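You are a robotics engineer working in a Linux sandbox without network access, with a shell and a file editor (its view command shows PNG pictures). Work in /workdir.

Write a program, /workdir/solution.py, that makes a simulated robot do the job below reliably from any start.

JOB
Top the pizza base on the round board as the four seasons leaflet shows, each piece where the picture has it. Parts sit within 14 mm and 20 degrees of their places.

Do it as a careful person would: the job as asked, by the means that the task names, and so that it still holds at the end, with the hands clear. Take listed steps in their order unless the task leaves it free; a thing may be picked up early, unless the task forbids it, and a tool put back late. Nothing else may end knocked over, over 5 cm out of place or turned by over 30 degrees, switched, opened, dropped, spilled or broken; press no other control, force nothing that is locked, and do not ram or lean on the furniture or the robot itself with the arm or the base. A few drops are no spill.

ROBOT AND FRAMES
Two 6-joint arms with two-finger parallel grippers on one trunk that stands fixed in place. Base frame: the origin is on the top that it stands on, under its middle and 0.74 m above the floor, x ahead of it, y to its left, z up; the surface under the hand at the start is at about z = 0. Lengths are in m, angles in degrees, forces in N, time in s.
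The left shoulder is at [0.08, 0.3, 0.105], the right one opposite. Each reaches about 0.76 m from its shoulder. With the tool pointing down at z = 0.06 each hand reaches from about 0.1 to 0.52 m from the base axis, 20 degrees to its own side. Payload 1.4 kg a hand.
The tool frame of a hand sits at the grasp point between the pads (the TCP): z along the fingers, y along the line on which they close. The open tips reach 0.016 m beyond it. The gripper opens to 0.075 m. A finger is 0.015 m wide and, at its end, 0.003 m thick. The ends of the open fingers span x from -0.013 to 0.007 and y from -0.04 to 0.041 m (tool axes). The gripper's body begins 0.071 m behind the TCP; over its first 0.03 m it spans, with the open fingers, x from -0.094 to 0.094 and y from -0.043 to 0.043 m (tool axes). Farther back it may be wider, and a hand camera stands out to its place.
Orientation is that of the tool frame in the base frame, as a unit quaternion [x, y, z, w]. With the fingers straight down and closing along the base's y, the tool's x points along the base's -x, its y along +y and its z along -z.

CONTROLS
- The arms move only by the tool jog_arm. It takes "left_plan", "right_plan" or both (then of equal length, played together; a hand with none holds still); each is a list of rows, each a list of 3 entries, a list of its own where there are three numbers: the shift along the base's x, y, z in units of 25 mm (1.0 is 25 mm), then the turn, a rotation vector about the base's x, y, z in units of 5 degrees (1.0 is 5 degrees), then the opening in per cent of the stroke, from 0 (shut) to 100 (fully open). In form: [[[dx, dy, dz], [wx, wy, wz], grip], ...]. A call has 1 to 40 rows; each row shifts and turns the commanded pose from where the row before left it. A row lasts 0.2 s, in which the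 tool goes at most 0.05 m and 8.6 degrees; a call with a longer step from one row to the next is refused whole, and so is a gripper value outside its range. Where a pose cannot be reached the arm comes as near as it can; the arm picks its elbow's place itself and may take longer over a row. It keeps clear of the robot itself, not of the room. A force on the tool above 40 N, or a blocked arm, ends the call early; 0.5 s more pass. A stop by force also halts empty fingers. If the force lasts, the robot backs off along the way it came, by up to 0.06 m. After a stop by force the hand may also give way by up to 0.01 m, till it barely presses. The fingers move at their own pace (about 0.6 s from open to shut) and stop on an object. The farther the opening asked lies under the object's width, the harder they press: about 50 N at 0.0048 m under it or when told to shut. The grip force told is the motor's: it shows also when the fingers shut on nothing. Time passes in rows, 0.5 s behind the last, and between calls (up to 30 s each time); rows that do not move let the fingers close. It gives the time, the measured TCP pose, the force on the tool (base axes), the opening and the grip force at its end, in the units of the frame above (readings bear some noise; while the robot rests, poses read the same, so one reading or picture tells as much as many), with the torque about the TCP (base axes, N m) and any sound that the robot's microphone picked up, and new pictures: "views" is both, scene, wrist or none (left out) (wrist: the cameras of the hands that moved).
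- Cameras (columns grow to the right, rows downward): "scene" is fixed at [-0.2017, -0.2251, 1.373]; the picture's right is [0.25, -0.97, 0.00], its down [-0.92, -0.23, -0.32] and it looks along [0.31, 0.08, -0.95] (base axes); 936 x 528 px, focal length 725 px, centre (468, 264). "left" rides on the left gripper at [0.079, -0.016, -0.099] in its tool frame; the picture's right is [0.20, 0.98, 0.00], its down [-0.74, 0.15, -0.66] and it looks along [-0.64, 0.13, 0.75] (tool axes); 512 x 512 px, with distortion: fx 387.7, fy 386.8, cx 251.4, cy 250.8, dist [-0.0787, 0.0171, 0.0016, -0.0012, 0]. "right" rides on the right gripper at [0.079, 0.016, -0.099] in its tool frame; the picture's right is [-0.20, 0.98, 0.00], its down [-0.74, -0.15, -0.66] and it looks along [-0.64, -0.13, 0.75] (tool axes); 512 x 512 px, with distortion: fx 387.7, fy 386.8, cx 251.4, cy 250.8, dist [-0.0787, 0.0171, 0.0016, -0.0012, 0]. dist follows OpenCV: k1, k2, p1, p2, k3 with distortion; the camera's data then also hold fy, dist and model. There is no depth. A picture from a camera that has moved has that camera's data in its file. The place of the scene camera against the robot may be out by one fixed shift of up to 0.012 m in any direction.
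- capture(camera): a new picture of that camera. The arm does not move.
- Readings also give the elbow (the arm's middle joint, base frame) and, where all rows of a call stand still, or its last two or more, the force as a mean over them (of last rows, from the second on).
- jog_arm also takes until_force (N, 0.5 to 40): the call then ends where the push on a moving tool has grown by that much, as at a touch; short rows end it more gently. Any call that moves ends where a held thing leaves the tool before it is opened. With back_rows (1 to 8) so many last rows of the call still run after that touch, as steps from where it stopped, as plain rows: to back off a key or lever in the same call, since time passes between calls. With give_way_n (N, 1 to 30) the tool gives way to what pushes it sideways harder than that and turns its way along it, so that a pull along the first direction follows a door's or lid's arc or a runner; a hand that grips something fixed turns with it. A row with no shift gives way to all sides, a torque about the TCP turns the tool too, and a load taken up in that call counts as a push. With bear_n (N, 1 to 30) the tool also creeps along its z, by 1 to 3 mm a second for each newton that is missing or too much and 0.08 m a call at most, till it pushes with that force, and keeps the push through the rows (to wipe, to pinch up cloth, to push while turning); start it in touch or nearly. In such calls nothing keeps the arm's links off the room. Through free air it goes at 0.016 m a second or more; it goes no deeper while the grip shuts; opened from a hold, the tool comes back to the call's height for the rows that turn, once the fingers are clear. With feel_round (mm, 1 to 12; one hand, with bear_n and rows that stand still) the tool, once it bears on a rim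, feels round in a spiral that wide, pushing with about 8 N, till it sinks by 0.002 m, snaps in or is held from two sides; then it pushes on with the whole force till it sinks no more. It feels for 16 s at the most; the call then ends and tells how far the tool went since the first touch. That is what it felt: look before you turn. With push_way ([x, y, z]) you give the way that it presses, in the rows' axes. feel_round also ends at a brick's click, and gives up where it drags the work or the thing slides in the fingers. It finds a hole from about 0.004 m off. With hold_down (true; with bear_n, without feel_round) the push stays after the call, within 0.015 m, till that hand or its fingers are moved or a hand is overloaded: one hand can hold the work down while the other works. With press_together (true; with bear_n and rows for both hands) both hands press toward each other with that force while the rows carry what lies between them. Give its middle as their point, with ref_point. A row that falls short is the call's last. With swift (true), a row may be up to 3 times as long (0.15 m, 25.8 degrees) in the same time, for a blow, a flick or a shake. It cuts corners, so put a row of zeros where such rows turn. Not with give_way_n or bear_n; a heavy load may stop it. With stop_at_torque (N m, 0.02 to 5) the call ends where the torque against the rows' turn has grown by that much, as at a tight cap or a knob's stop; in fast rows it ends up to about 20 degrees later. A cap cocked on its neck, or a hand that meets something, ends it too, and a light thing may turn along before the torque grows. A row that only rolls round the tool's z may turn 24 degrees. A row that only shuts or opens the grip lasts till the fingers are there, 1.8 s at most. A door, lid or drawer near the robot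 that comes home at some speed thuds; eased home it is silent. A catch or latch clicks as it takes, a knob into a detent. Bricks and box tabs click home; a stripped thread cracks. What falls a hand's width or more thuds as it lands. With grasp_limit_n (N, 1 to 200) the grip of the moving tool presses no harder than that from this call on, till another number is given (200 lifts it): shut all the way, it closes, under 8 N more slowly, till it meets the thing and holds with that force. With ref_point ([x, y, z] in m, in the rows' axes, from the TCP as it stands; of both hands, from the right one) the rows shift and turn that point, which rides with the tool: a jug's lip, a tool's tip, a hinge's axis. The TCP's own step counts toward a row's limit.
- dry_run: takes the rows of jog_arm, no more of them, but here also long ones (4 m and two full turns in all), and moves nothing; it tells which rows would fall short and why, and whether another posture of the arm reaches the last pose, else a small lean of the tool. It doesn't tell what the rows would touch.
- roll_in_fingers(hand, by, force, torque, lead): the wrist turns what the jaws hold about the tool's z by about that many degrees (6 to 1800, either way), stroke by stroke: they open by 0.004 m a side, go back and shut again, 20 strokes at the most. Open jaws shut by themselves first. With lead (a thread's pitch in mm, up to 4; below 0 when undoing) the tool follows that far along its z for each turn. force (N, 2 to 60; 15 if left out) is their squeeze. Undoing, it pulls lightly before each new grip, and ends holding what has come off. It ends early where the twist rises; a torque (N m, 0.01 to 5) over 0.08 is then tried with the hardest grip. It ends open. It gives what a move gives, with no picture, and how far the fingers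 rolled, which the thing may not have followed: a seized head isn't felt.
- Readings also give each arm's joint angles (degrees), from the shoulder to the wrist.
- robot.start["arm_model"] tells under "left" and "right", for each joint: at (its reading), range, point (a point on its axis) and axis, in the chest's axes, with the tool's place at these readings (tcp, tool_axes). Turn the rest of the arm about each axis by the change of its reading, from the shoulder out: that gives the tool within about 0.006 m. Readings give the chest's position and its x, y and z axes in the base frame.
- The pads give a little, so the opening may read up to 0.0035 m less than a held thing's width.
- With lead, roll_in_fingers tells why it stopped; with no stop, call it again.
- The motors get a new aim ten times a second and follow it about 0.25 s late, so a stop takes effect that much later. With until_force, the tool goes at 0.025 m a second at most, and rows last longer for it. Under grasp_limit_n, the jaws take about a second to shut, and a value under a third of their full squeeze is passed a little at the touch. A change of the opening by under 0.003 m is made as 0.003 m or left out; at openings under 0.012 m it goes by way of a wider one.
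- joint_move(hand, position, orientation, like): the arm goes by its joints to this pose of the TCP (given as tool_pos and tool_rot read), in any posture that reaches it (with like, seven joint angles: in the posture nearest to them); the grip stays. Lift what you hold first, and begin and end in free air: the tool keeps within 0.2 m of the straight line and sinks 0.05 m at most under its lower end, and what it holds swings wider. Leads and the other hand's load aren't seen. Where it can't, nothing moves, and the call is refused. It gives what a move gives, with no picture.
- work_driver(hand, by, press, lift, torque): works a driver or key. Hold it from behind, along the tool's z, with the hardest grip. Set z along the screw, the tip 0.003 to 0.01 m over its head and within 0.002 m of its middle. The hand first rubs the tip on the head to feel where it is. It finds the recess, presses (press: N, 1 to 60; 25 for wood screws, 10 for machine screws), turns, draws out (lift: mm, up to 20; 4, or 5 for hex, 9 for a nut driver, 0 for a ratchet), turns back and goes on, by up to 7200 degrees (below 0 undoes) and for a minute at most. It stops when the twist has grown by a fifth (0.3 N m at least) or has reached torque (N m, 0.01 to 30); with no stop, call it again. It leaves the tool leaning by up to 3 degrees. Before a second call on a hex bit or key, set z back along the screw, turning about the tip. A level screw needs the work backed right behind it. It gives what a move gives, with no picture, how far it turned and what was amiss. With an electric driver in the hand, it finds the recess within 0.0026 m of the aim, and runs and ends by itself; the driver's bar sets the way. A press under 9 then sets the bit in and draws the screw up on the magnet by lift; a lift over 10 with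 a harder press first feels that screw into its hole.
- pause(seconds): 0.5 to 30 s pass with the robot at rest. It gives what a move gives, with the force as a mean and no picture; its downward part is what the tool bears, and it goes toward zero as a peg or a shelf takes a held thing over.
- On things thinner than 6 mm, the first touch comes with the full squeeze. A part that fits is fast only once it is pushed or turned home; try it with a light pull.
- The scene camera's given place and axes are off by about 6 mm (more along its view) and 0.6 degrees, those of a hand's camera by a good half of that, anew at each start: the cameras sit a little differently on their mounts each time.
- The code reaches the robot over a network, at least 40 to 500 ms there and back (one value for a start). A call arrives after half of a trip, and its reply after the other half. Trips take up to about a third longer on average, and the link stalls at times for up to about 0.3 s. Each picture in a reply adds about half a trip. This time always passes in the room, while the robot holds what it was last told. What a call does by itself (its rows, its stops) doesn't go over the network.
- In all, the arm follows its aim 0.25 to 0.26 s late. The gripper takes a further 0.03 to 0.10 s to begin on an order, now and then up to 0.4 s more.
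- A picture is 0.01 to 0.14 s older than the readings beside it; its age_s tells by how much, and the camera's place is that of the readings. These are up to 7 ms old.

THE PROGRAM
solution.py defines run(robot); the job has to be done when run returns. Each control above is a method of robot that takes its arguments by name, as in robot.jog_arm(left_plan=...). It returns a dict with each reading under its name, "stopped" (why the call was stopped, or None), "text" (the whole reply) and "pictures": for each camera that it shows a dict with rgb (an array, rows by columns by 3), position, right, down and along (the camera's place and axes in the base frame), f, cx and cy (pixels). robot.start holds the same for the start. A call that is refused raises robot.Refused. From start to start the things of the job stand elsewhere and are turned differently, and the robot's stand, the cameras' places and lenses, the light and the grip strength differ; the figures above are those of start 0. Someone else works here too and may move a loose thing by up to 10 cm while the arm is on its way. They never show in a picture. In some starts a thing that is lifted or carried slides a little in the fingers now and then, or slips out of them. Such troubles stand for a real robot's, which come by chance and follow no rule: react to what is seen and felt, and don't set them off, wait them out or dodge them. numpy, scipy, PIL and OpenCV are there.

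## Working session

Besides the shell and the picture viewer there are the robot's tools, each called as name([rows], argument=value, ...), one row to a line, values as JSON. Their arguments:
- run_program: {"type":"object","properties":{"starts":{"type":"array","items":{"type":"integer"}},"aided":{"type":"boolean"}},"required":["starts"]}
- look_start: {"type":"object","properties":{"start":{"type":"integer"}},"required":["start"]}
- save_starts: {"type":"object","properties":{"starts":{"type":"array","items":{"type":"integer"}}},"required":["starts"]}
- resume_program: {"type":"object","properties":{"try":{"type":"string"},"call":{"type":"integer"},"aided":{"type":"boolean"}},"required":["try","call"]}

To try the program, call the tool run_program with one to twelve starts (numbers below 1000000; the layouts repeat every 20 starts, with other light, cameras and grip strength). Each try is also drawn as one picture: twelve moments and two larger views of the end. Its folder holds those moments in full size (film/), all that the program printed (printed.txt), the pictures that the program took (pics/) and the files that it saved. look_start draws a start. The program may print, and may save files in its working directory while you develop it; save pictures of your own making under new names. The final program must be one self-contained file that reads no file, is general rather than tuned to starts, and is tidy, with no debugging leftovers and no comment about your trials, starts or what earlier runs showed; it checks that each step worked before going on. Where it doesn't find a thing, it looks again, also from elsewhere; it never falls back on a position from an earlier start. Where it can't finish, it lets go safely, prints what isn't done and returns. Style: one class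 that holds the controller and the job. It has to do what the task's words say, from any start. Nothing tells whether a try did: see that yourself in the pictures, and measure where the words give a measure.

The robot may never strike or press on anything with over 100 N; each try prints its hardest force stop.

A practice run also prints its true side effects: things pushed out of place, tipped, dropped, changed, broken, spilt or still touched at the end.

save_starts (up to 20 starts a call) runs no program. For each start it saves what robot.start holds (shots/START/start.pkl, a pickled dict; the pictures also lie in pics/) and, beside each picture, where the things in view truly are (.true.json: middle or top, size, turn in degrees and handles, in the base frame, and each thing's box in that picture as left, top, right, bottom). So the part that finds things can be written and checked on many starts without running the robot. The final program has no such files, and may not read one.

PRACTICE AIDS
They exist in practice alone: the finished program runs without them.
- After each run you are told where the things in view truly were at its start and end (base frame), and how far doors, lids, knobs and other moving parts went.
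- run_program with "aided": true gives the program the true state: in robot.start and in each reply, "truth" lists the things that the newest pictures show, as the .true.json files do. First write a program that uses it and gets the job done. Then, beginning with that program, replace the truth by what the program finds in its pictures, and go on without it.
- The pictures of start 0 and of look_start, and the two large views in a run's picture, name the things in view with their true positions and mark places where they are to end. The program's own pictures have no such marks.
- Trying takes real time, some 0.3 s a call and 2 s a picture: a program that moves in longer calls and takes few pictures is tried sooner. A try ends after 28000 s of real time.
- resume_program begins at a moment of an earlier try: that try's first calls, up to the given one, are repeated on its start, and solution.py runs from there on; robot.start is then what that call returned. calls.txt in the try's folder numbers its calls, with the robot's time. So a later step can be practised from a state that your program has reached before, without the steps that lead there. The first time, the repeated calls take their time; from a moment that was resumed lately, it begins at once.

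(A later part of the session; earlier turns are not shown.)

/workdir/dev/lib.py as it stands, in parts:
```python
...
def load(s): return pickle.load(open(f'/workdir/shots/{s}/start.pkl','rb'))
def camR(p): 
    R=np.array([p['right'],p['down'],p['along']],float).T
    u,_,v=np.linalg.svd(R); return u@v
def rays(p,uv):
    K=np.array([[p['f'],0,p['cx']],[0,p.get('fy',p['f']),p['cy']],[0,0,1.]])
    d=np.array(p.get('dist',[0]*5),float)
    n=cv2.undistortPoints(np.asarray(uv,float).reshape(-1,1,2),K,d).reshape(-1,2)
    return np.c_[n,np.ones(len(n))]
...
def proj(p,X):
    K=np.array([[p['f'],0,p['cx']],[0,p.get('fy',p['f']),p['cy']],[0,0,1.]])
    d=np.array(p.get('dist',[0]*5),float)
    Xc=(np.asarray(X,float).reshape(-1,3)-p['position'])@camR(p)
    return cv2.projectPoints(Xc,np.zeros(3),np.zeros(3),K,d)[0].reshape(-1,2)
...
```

View /workdir/runs/004_start0/film.png

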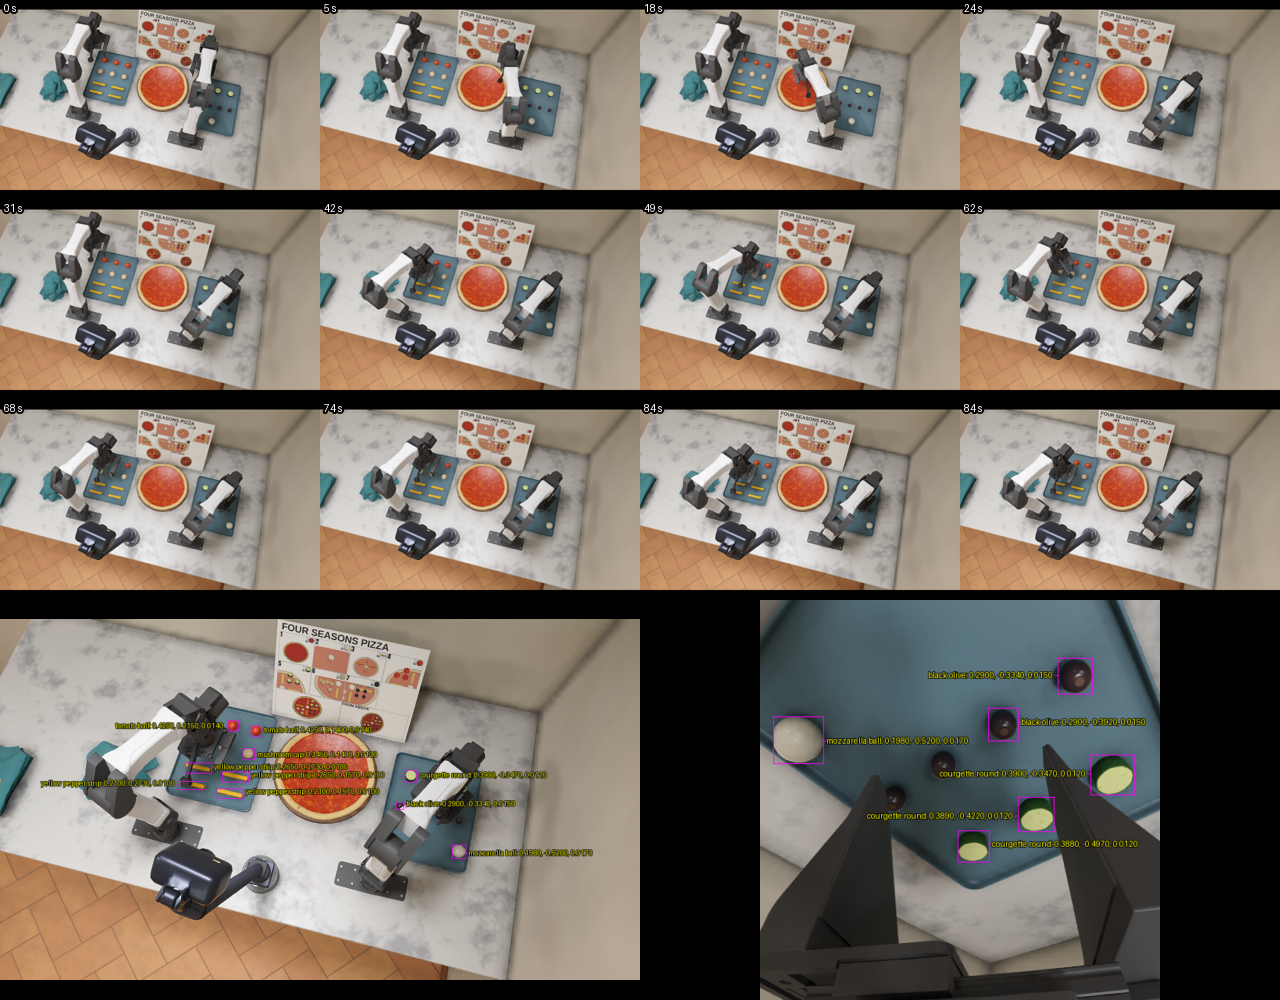

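```bash
cd /workdir; cat > dev/mont.py <<'EOF'
import sys,pickle,cv2,numpy as np
def mont(ims,out,cols=4,size=480,labels=None):
    T=[]
    for i,im in enumerate(ims):
        t=cv2.resize(np.ascontiguousarray(im[...,::-1]),(size,int(size*im.shape[0]/im.shape[1])),interpolation=cv2.INTER_AREA if size<im.shape[1] else cv2.INTER_CUBIC)
        cv2.putText(t,str(labels[i] if labels else i),(5,22),0,0.6,(255,255,255),2); T.append(t)
    while len(T)%cols: T.append(np.zeros_like(T[0]))
    cv2.imwrite(out,np.vstack([np.hstack(T[i:i+cols]) for i in range(0,len(T),cols)]))
EOF
cd dev; python3 -c "
from mont import *
L=pickle.load(open('../runs/004_start0/log.pkl','rb'))
mont([L[i]['pictures']['right']['rgb'] for i in range(1,13)],'../tmp/a.png',labels=list(range(1,13)))
mont([L[i]['pictures']['left']['rgb'] for i in range(21,43)],'../tmp/b.png',6,330,labels=list(range(21,43)))
print(L[21]['truth'], L[21]['pictures']['left'].keys())
"
```

```text
[{'name': 'mozzarella ball', 'centre': [0.198, -0.52, 0.017], 'size': [0.036, 0.036, 0.025], 'yaw': -98.0, 'tilt': 0, 'foot_top_z': [0.004, 0.029]}, {'name': 'yellow pepper strip', 'centre': [0.21, 0.273, 0.01], 'size': [0.078, 0.013, 0.012], 'yaw': -90.0, 'tilt': 0, 'foot_top_z': [0.004, 0.016]}, {'name': 'yellow pepper strip', 'centre': [0.21, 0.157, 0.01], 'size': [0.078, 0.013, 0.012], 'yaw': -90.0, 'tilt': 0, 'foot_top_z': [0.004, 0.016]}, {'name': 'yellow pepper strip', 'centre': [0.265, 0.273, 0.01], 'size': [0.078, 0.013, 0.012], 'yaw': -90.0, 'tilt': 0, 'foot_top_z': [0.004, 0.016]}, {'name': 'yellow pepper strip', 'centre': [0.265, 0.157, 0.01], 'size': [0.078, 0.013, 0.012], 'yaw': -90.0, 'tilt': 0, 'foot_top_z': [0.004, 0.016]}, {'name': 'tomato half', 'centre': [0.425, 0.29, 0.014], 'size': [0.032, 0.032, 0.02], 'yaw': -90.0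, 'tilt': 0, 'foot_top_z': [0.004, 0.024]}, {'name': 'tomato half', 'centre': [0.425, 0.215, 0.014], 'size': [0.032, 0.032, 0.02], 'yaw': -90.0, 'tilt': 0, 'foot_top_z': [0.004, 0.024]}, {'name': 'tomato half', 'centre': [0.425, 0.14, 0.014], 'size': [0.032, 0.032, 0.02], 'yaw': -90.0, 'tilt': 0, 'foot_top_z': [0.004, 0.024]}, {'name': 'courgette round', 'centre': [0.39, -0.347, 0.012], 'size': [0.032, 0.032, 0.015], 'yaw': -91.0, 'tilt': 0, 'foot_top_z': [0.004, 0.019]}, {'name': 'courgette round', 'centre': [0.389, -0.422, 0.012], 'size': [0.032, 0.032, 0.015], 'yaw': -91.0, 'tilt': 0, 'foot_top_z': [0.004, 0.019]}, {'name': 'courgette round', 'centre': [0.388, -0.497, 0.012], 'size': [0.032, 0.032, 0.015], 'yaw': -91.0, 'tilt': 0, 'foot_top_z': [0.004, 0.019]}, {'name': 'mushroom cap', 'centre': [0.345, 0.29, 0.013], 'size': [0.034, 0.034, 0.018], 'yaw': -90.0, 'tilt': 0, 'foot_top_z': [0.004, 0.022]}, {'name': 'mushroom cap', 'centre': [0.345, 0.215, 0.013], 'size': [0.034, 0.034, 0.018], 'yaw': -90.0, 'tilt': 0, 'foot_top_z': [0.004, 0.022]}, {'name': 'mushroom cap', 'centre': [0.345, 0.14, 0.013], 'size': [0.034, 0.034, 0.018], 'yaw': -90.0, 'tilt': 0, 'foot_top_z': [0.004, 0.022]}, {'name': 'black olive', 'centre': [0.29, -0.334, 0.015], 'size': [0.021, 0.021, 0.021], 'yaw': -91.0, 'tilt': 0, 'foot_top_z': [0.004, 0.025]}, {'name': 'black olive', 'centre': [0.29, -0.392, 0.015], 'size': [0.021, 0.021, 0.021], 'yaw': -91.0, 'tilt': 0, 'foot_top_z': [0.004, 0.025]}] dict_keys(['position', 'right', 'down', 'along', 'f', 'cx', 'cy', 'fy', 'dist', 'model', 'age_s', 'rgb'])
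```

View /workdir/tmp/a.png

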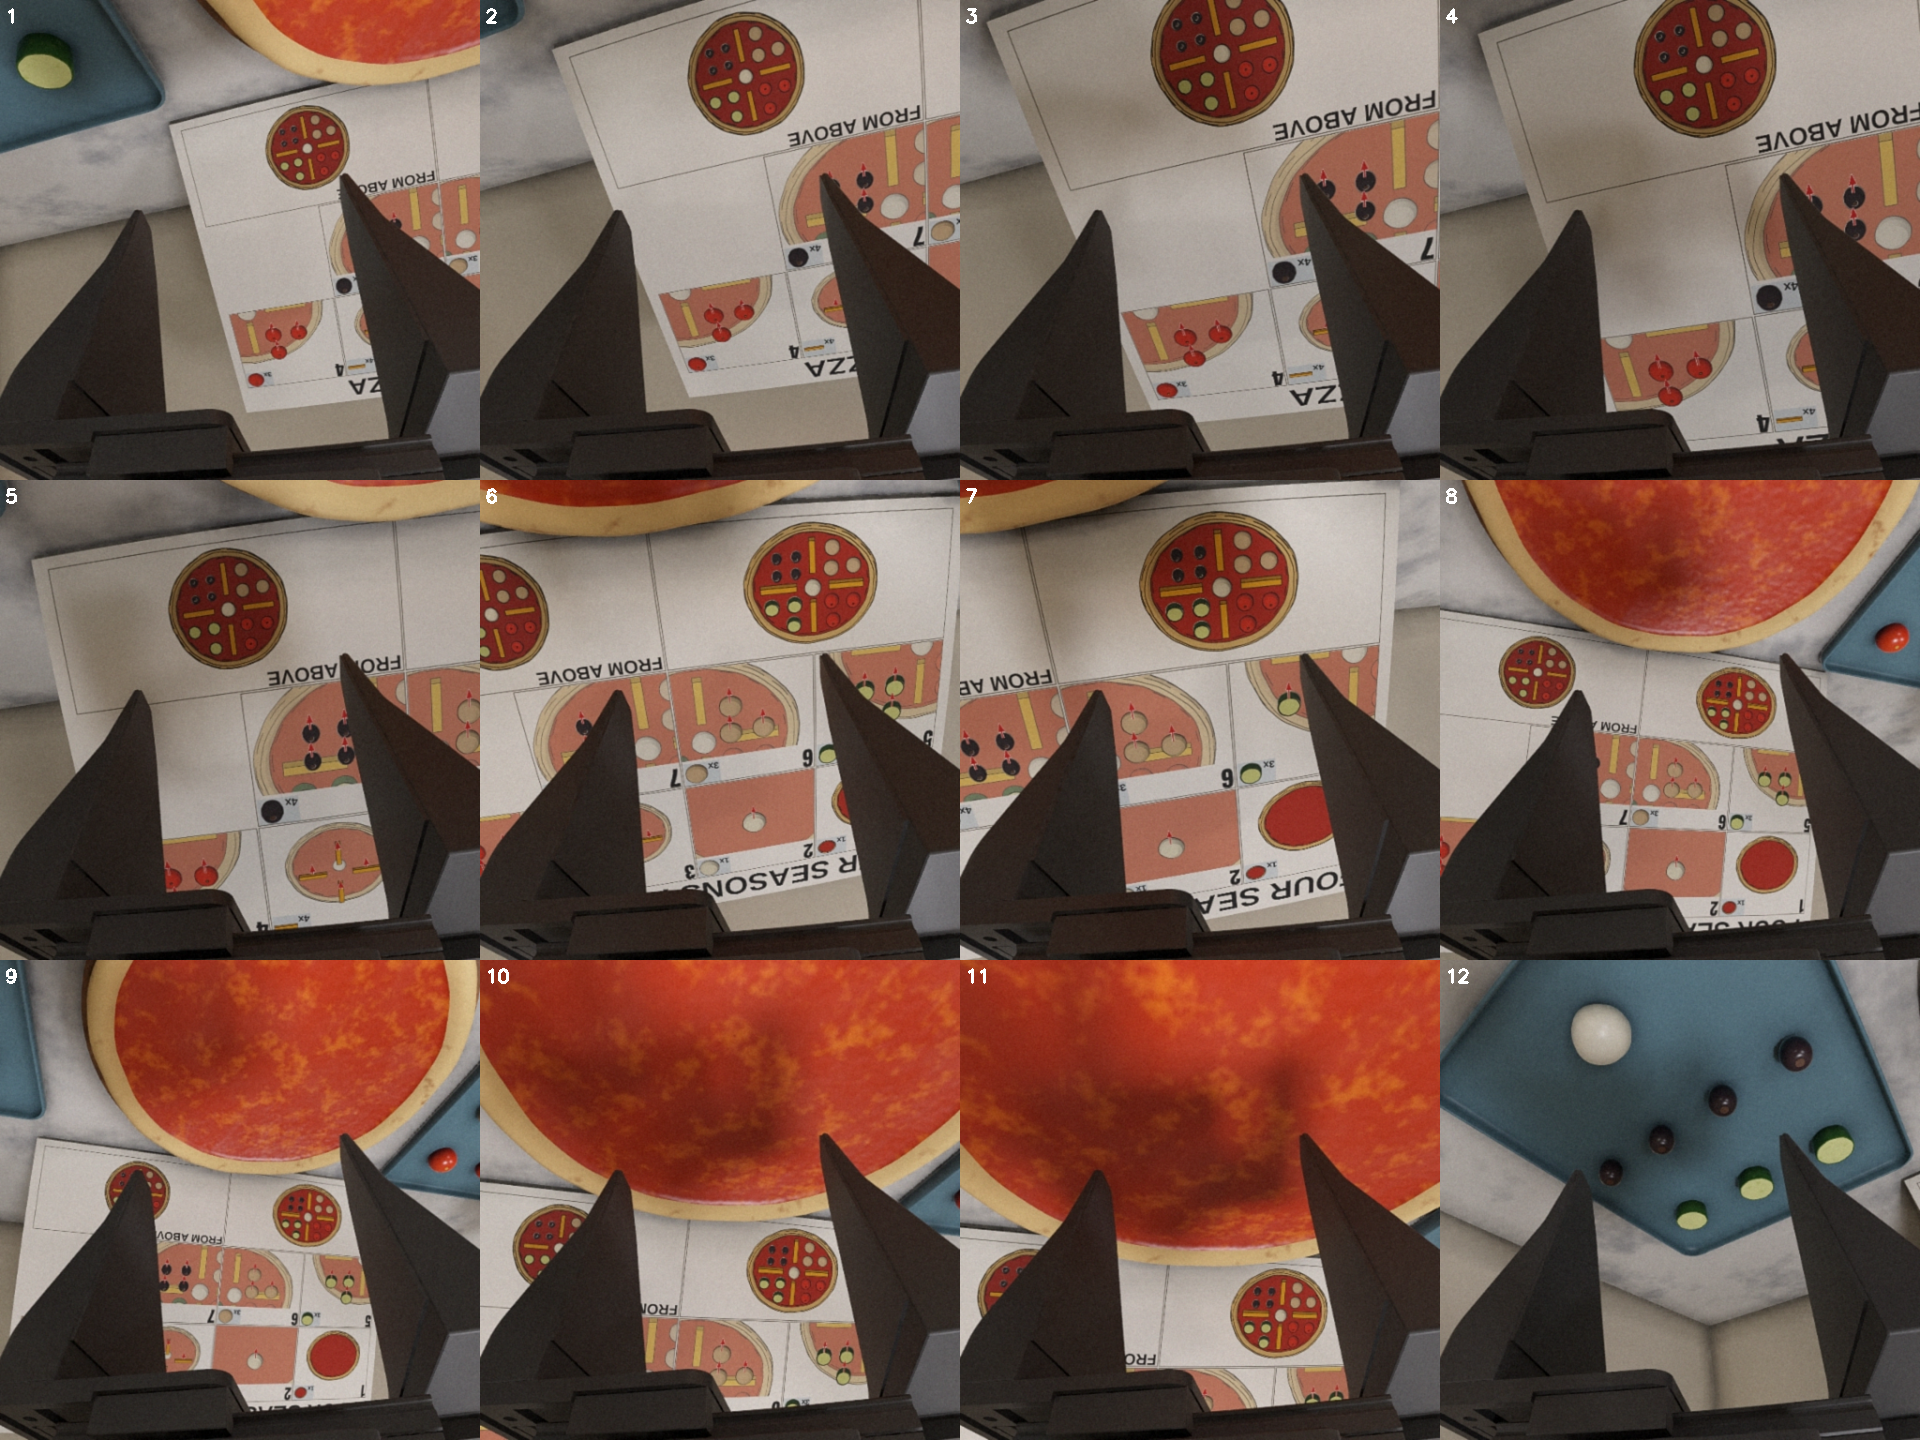

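View /workdir/tmp/b.png

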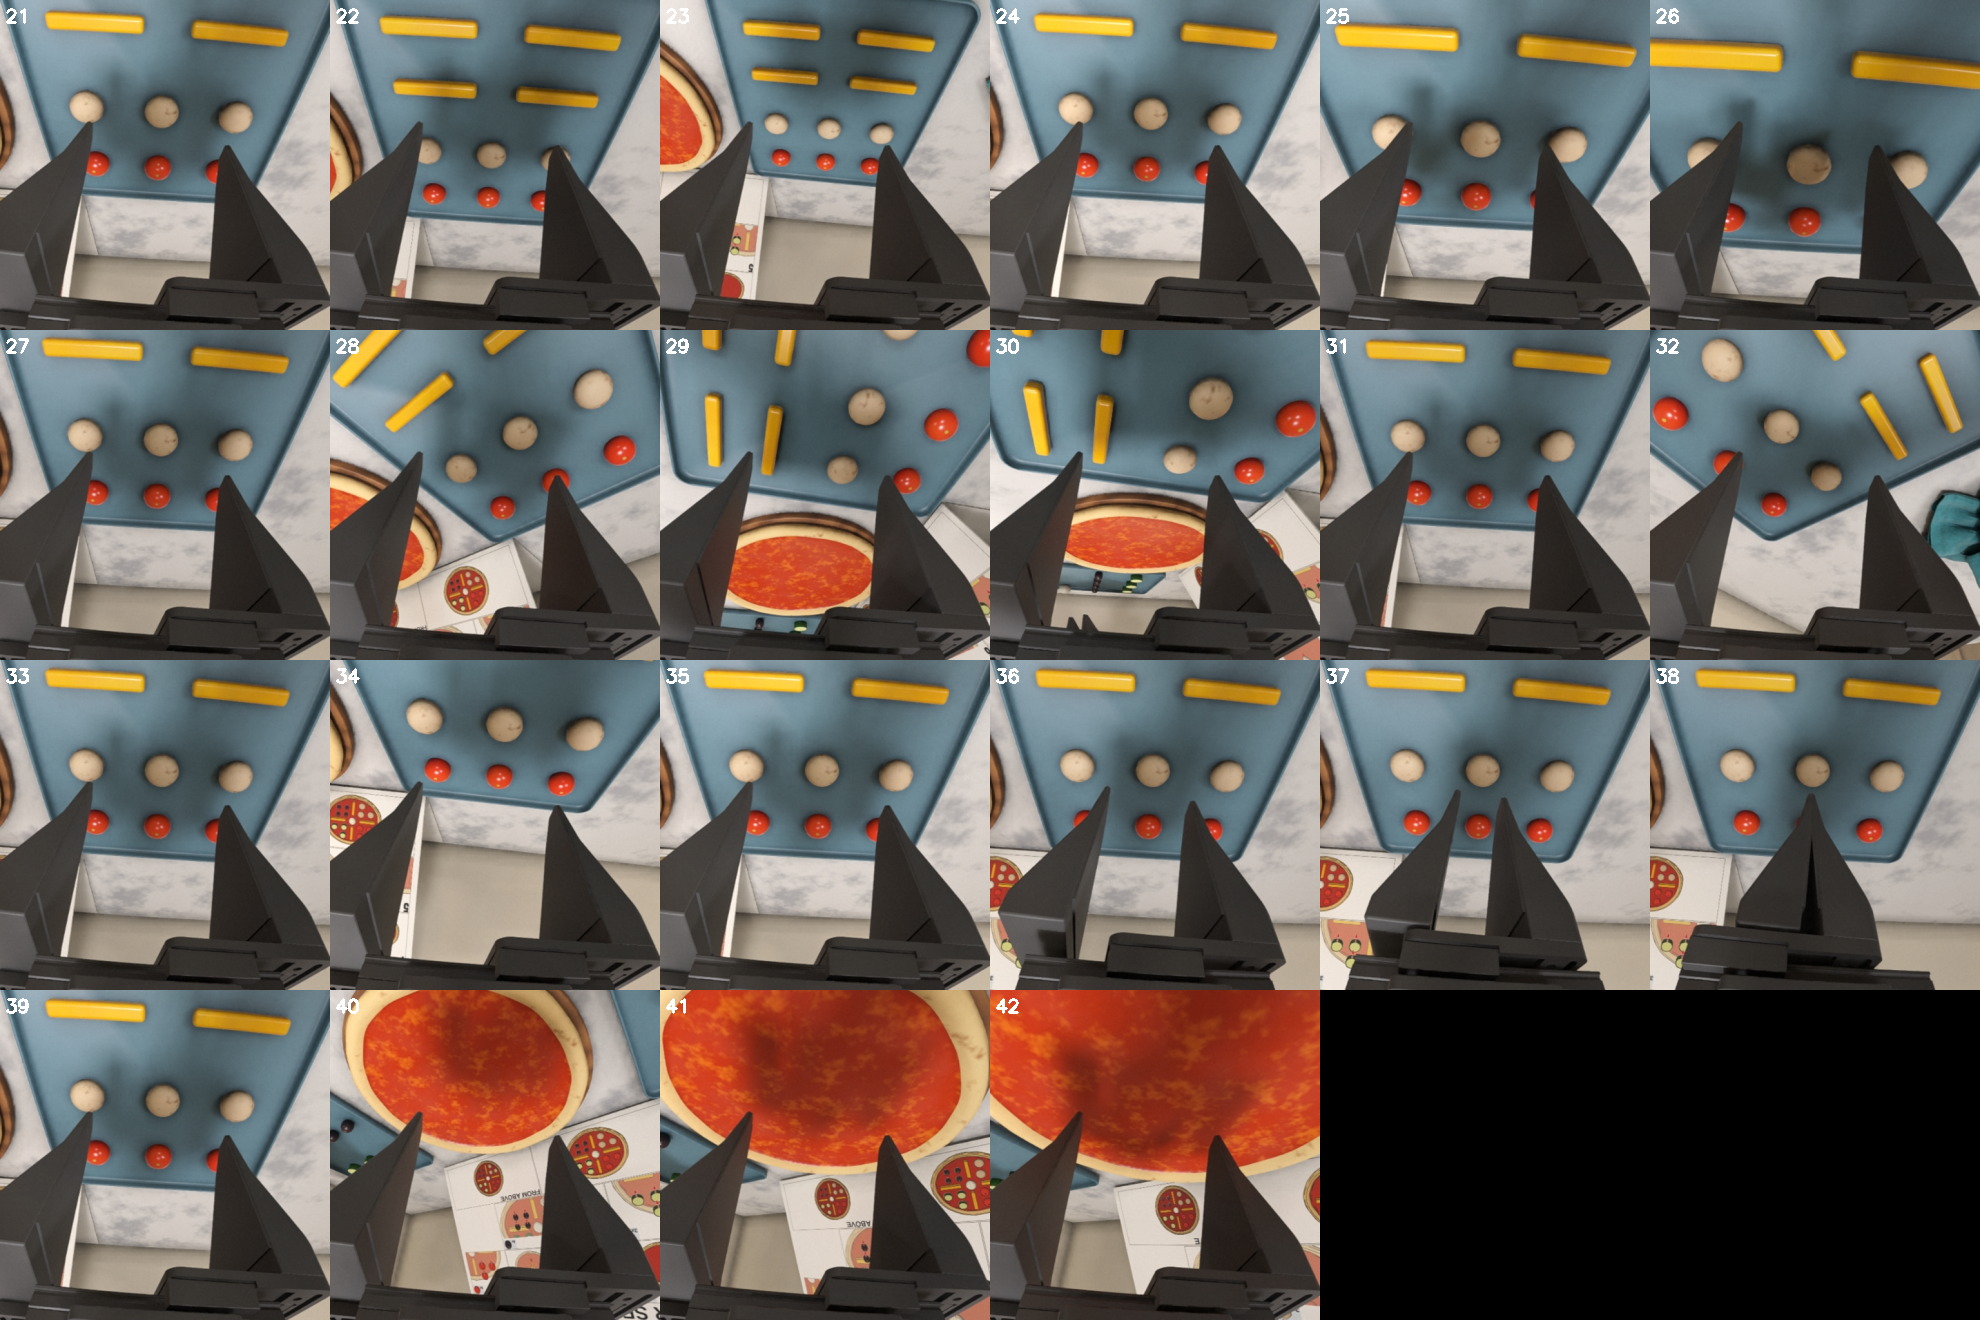

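```bash
cd /workdir/dev; cat > a2.py <<'EOF'
from lib import *
L=pickle.load(open('../runs/004_start0/log.pkl','rb'))
# rectify by virtual camera facing the leaflet: find the normal making the outer outline a circle
def virt(p,n,c,up,half,N=900):
    ex=np.cross(up,n);ex/=np.linalg.norm(ex);ey=np.cross(n,ex)
    g=np.linspace(-half,half,N);U,V=np.meshgrid(g,-g)
    X=c+U[...,None]*ex+V[...,None]*ey
    uv=proj(p,X.reshape(-1,3)).reshape(N,N,2).astype(np.float32)
    return cv2.remap(p['rgb'],uv[...,0],uv[...,1],cv2.INTER_CUBIC)
out=[]
for i,c0 in ((2,(283,81)),(5,(243,137)),(4,(281,68))):
    p=L[i]['pictures']['right'];hsv=cv2.cvtColor(cv2.GaussianBlur(p['rgb'],(0,0),0.7),cv2.COLOR_RGB2HSV)
    m=(hsv[...,1]>110).astype(np.uint8);m=cv2.morphologyEx(m,cv2.MORPH_CLOSE,np.ones((3,3)))
    cs=[c for c in cv2.findContours(m,0,1)[0] if cv2.pointPolygonTest(c,c0,False)>0][0][:,0].astype(float)
    cs=cs[cs[:,1]>2]
    r=rays(p,cs)@camR(p).T; o=p['position']; rc=(rays(p,[c0])@camR(p).T)[0]; c=o+rc/np.linalg.norm(rc)*0.19
    def nn(x): return np.array([-np.cos(x[0])*np.cos(x[1]),np.cos(x[0])*np.sin(x[1]),np.sin(x[0])])
    def f(x):
        n=nn(x);X=o+r*(((c-o)@n)/(r@n))[:,None]
        ex=np.cross([0,0,1],n);ex/=np.linalg.norm(ex);ey=np.cross(n,ex)
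        return np.hypot((X-c)@ex-x[2],(X-c)@ey-x[3])/x[4]-1
    s=least_squares(f,[0.35,0,0,0,0.033]);print(i,np.degrees(s.x[:2]),s.x[2:],np.std(s.fun))
    out.append(virt(p,nn(s.x),c,np.array([0,0,1.]),s.x[4]*1.1,640))
cv2.imwrite('../tmp/a.png',np.hstack(out)[...,::-1].astype(float)*1.4)
EOF
python3 a2.py
```

```text
2 [20.0907591   4.83394784] [-0.00029725 -0.00065086  0.02744637] 0.009441997916301832
5 [29.14521615 -0.44241605] [-0.00011572  0.00040232  0.02945463] 0.0076921555473608225
4 [29.97807878 -2.07457653] [0.00011924 0.00043717 0.03347046] 0.00810790062882828[ WARN:0@0.959] global loadsave.cpp:1063 imwrite_ Unsupported depth image for selected encoder is fallbacked to CV_8U.
```

View /workdir/tmp/a.png

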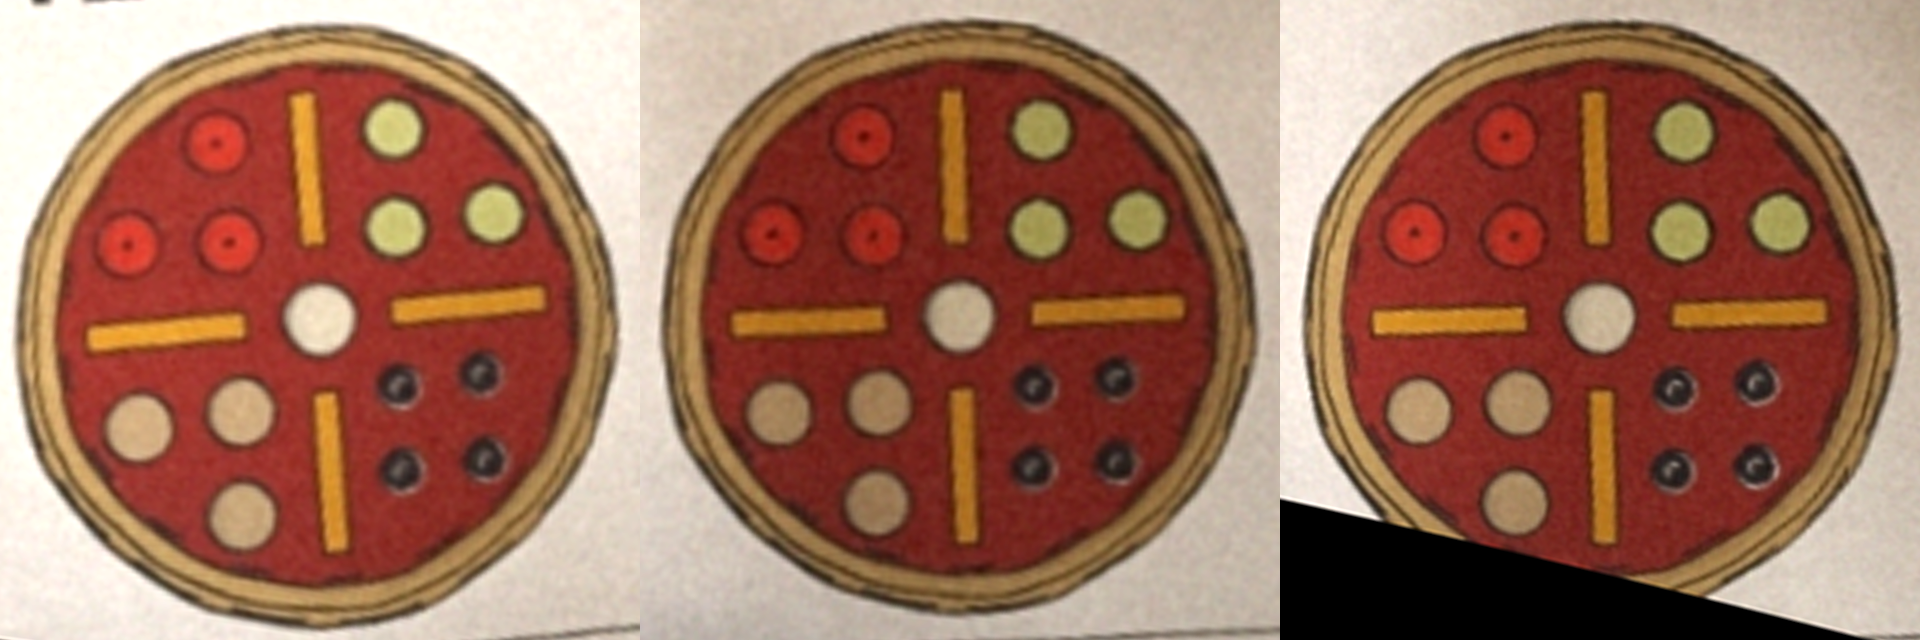

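```bash
cd /workdir/dev; cat > a3.py <<'EOF'
from lib import *
from mont import mont
C={0:(.335,-.104),1:(.355,.024),2:(.35,-.103),3:(.325,.011),4:(.406,.06),5:(.356,-.085),6:(.37,0),7:(.346,-.096),8:(.342,-.016),9:(.343,-.11),10:(.396,-.047),11:(.33,-.05),12:(.33,-.05),13:(.373,-.132),14:(.402,.007),15:(.392,-.091),16:(.382,.022),17:(.36,-.006),18:(.387,.076),19:(.392,-.16)}
A=[];B=[]
for s in range(20):
    p=load(s)['pictures']['scene'];g=np.linspace(.17,-.17,340);X,Y=np.meshgrid(g+C[s][0],g+C[s][1],indexing='ij')
    uv=proj(p,np.c_[X.ravel(),Y.ravel(),np.full(X.size,0.025)]).reshape(*X.shape,2).astype(np.float32)
    A.append(cv2.remap(p['rgb'],uv[...,0],uv[...,1],cv2.INTER_CUBIC))
    v,u=np.meshgrid(np.linspace(.36,-.02,300),np.linspace(.25,-.25,395),indexing='ij')
    P=np.c_[(C[s][0]+.15+v*np.sin(.5)).ravel(),(C[s][1]+u).ravel(),(v*np.cos(.5)).ravel()]
    uv=proj(p,P).reshape(*v.shape,2).astype(np.float32)
    B.append(cv2.remap(p['rgb'],uv[...,0],uv[...,1],cv2.INTER_CUBIC))
mont(A,'../tmp/a.png',5,340);mont(B,'../tmp/b.png',5,395)
L=pickle.load(open('../runs/004_start0/log.pkl','rb'))
for i in range(12,40):
    h,pc,Rc=L[i]['cmd'];p=L[i]['pictures'][h];im=cv2.GaussianBlur(p['rgb'],(0,0),1).astype(int)
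    m=((im[...,0]-im[...,2])>25).astype(np.uint8)
    if h=='right': m|=((im[...,0]-im[...,2])>0)&(im.max(2)<60)
    n,l,st,c=cv2.connectedComponentsWithStats(m)
    T=L[i]['truth'];X=np.array([t['centre'] for t in T]);uv=proj(p,X);zc=((X-p['position'])@camR(p))[:,2]
    P=[];U=[]
    for t,x,u,z in zip(T,X,uv,zc):
        if z<0.05 or not(0<u[0]<512 and 0<u[1]<512):continue
        k=np.argmin(np.linalg.norm(c-u,axis=1)+1e3*(st[:,4]<150))
        if np.linalg.norm(c[k]-u)>45 or st[k,0]==0 or st[k,1]==0 or st[k,0]+st[k,2]==512: continue
        pts=np.argwhere(l==k);
        if st[k,4]/cv2.contourArea(cv2.convexHull(pts))<0.98:continue
        if t['name'][0] in 'tm' and max(st[k,2:4])/min(st[k,2:4])>1.25: continue
        if t['name'][0]=='c': x=x+[0,0,.007]
        P.append(x);U.append(c[k])
    if len(P)<4: continue
    P=np.array(P);U=np.array(U);tcp=np.array(L[i][h+'_tool_pos'])
    def mk(x):
        E=Rot.from_rotvec(x[3:]).as_matrix();R=E@camR(p);q=dict(p);q.update(position=tcp+x[:3]+E@(p['position']-tcp),right=R[:,0],down=R[:,1],along=R[:,2]);return q
    s=least_squares(lambda x:(proj(mk(x),P)-U).ravel(),np.zeros(6),loss='soft_l1')
    print(i,h,len(P),pc,'dTCP',np.round(s.x[:3]*1000,1),'rot',np.round(np.degrees(s.x[3:]),1),'rms',np.std(s.fun).round(1),L[i][h+'_joint angles'])
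EOF
python3 a3.py
```

```text
21 left 7 [0.3  0.22 0.13] dTCP [-8.1 -3.4 -1. ] rot [-2.1 -4.4  1.8] rms 0.4 [17.0, 5.5, 0.0, 97.6, 77.1, 89.8, 6.9]
22 left 8 [0.24 0.22 0.13] dTCP [-8. -6. -1.] rot [-1.9 -3.9  2. ] rms 0.9 [21.3, -6.9, 0.0, 109.9, 76.8, 89.7, 11.0]
23 left 10 [0.2  0.22 0.18] dTCP [-11.4  -7.9   0.3] rot [-2.6 -3.4  1.8] rms 0.3 [28.5, -21.8, 0.0, 108.4, 84.1, 93.0, 18.1]
24 left 7 [0.3  0.22 0.13] dTCP [-8.6 -3.1 -0.4] rot [-2.2 -4.4  1.7] rms 0.5 [17.5, 5.0, 0.0, 98.4, 76.8, 90.4, 7.7]
25 left 7 [0.3  0.22 0.08] dTCP [-6.3 -3.7 -0.4] rot [-2.5 -4.2  1.4] rms 3.1 [17.3, 6.4, 0.0, 107.6, 65.9, 90.4, 7.4]
26 left 4 [0.3  0.22 0.05] dTCP [ 6.8 -5.2 -9. ] rot [-1.4 -4.8  3.8] rms 2.7 [17.4, 7.9, 0.0, 113.1, 58.9, 90.4, 7.4]
27 left 7 [0.3  0.22 0.13] dTCP [-8.4 -3.7 -1. ] rot [-2.1 -4.4  1.6] rms 0.6 [17.1, 5.7, 0.0, 97.6, 76.8, 90.4, 7.2]
28 left 6 [0.3  0.22 0.13] dTCP [-6.6 -5.2  1.2] rot [-1.3 -3.5  2.5] rms 0.7 [23.2, 4.2, 0.0, 99.1, 76.7, 90.3, -26.6]
29 left 6 [0.3  0.22 0.13] dTCP [-3.9 -6.1  2.5] rot [-1.3 -3.2  2.9] rms 1.1 [27.5, -0.2, 0.0, 103.7, 76.5, 90.3, -62.3]
30 left 6 [0.3  0.22 0.1 ] dTCP [-1.  -4.4  4.3] rot [-0.6 -2.7  2.8] rms 1.6 [18.4, -5.8, 0.0, 114.2, 66.7, 76.3, -70.8]
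31 left 7 [0.3  0.22 0.13] dTCP [-8.5 -4.2 -0.7] rot [-2.1 -4.5  1.8] rms 0.3 [17.3, 5.2, 0.0, 98.0, 76.6, 90.0, 6.9]
32 left 8 [0.3  0.22 0.13] dTCP [-4.6 -4.2  3.3] rot [-2.2 -3.5  1.4] rms 2.5 [10.8, 1.6, 0.0, 101.9, 76.4, 89.9, 50.3]
33 left 7 [0.3  0.22 0.13] dTCP [-8.2 -3.2 -0.7] rot [-2.1 -4.5  1.9] rms 0.5 [17.1, 5.2, 0.0, 97.9, 76.8, 89.9, 7.4]
34 left 6 [0.3  0.22 0.13] dTCP [-7.9 -4.7  2.2] rot [-2.4 -4.1  1.7] rms 0.2 [19.0, -12.6, 0.0, 114.5, 58.6, 93.0, 8.3]
35 left 7 [0.3  0.22 0.13] dTCP [-8.5 -4.3 -0.6] rot [-1.9 -4.5  1.7] rms 0.4 [17.4, 5.3, 0.0, 97.9, 76.7, 90.4, 7.3]
36 left 8 [0.3  0.22 0.13] dTCP [-10.5  -4.2  -1.6] rot [-1.9 -5.5  1.9] rms 3.6 [17.3, 5.4, 0.0, 97.8, 76.7, 90.1, 7.4]
37 left 8 [0.3  0.22 0.13] dTCP [-8.5 -4.5 -0.9] rot [-1.8 -4.5  1.9] rms 0.3 [17.3, 5.4, 0.0, 97.8, 76.7, 90.1, 7.4]
38 left 7 [0.3  0.22 0.13] dTCP [-8.4 -4.5 -0.8] rot [-1.8 -4.4  1.9] rms 0.3 [17.3, 5.4, 0.0, 97.8, 76.7, 90.1, 7.4]
39 left 7 [0.3  0.22 0.13] dTCP [-8.6 -4.1 -0.6] rot [-2.  -4.5  1.8] rms 0.4 [17.3, 5.4, 0.0, 97.8, 76.7, 90.1, 7.4]
```

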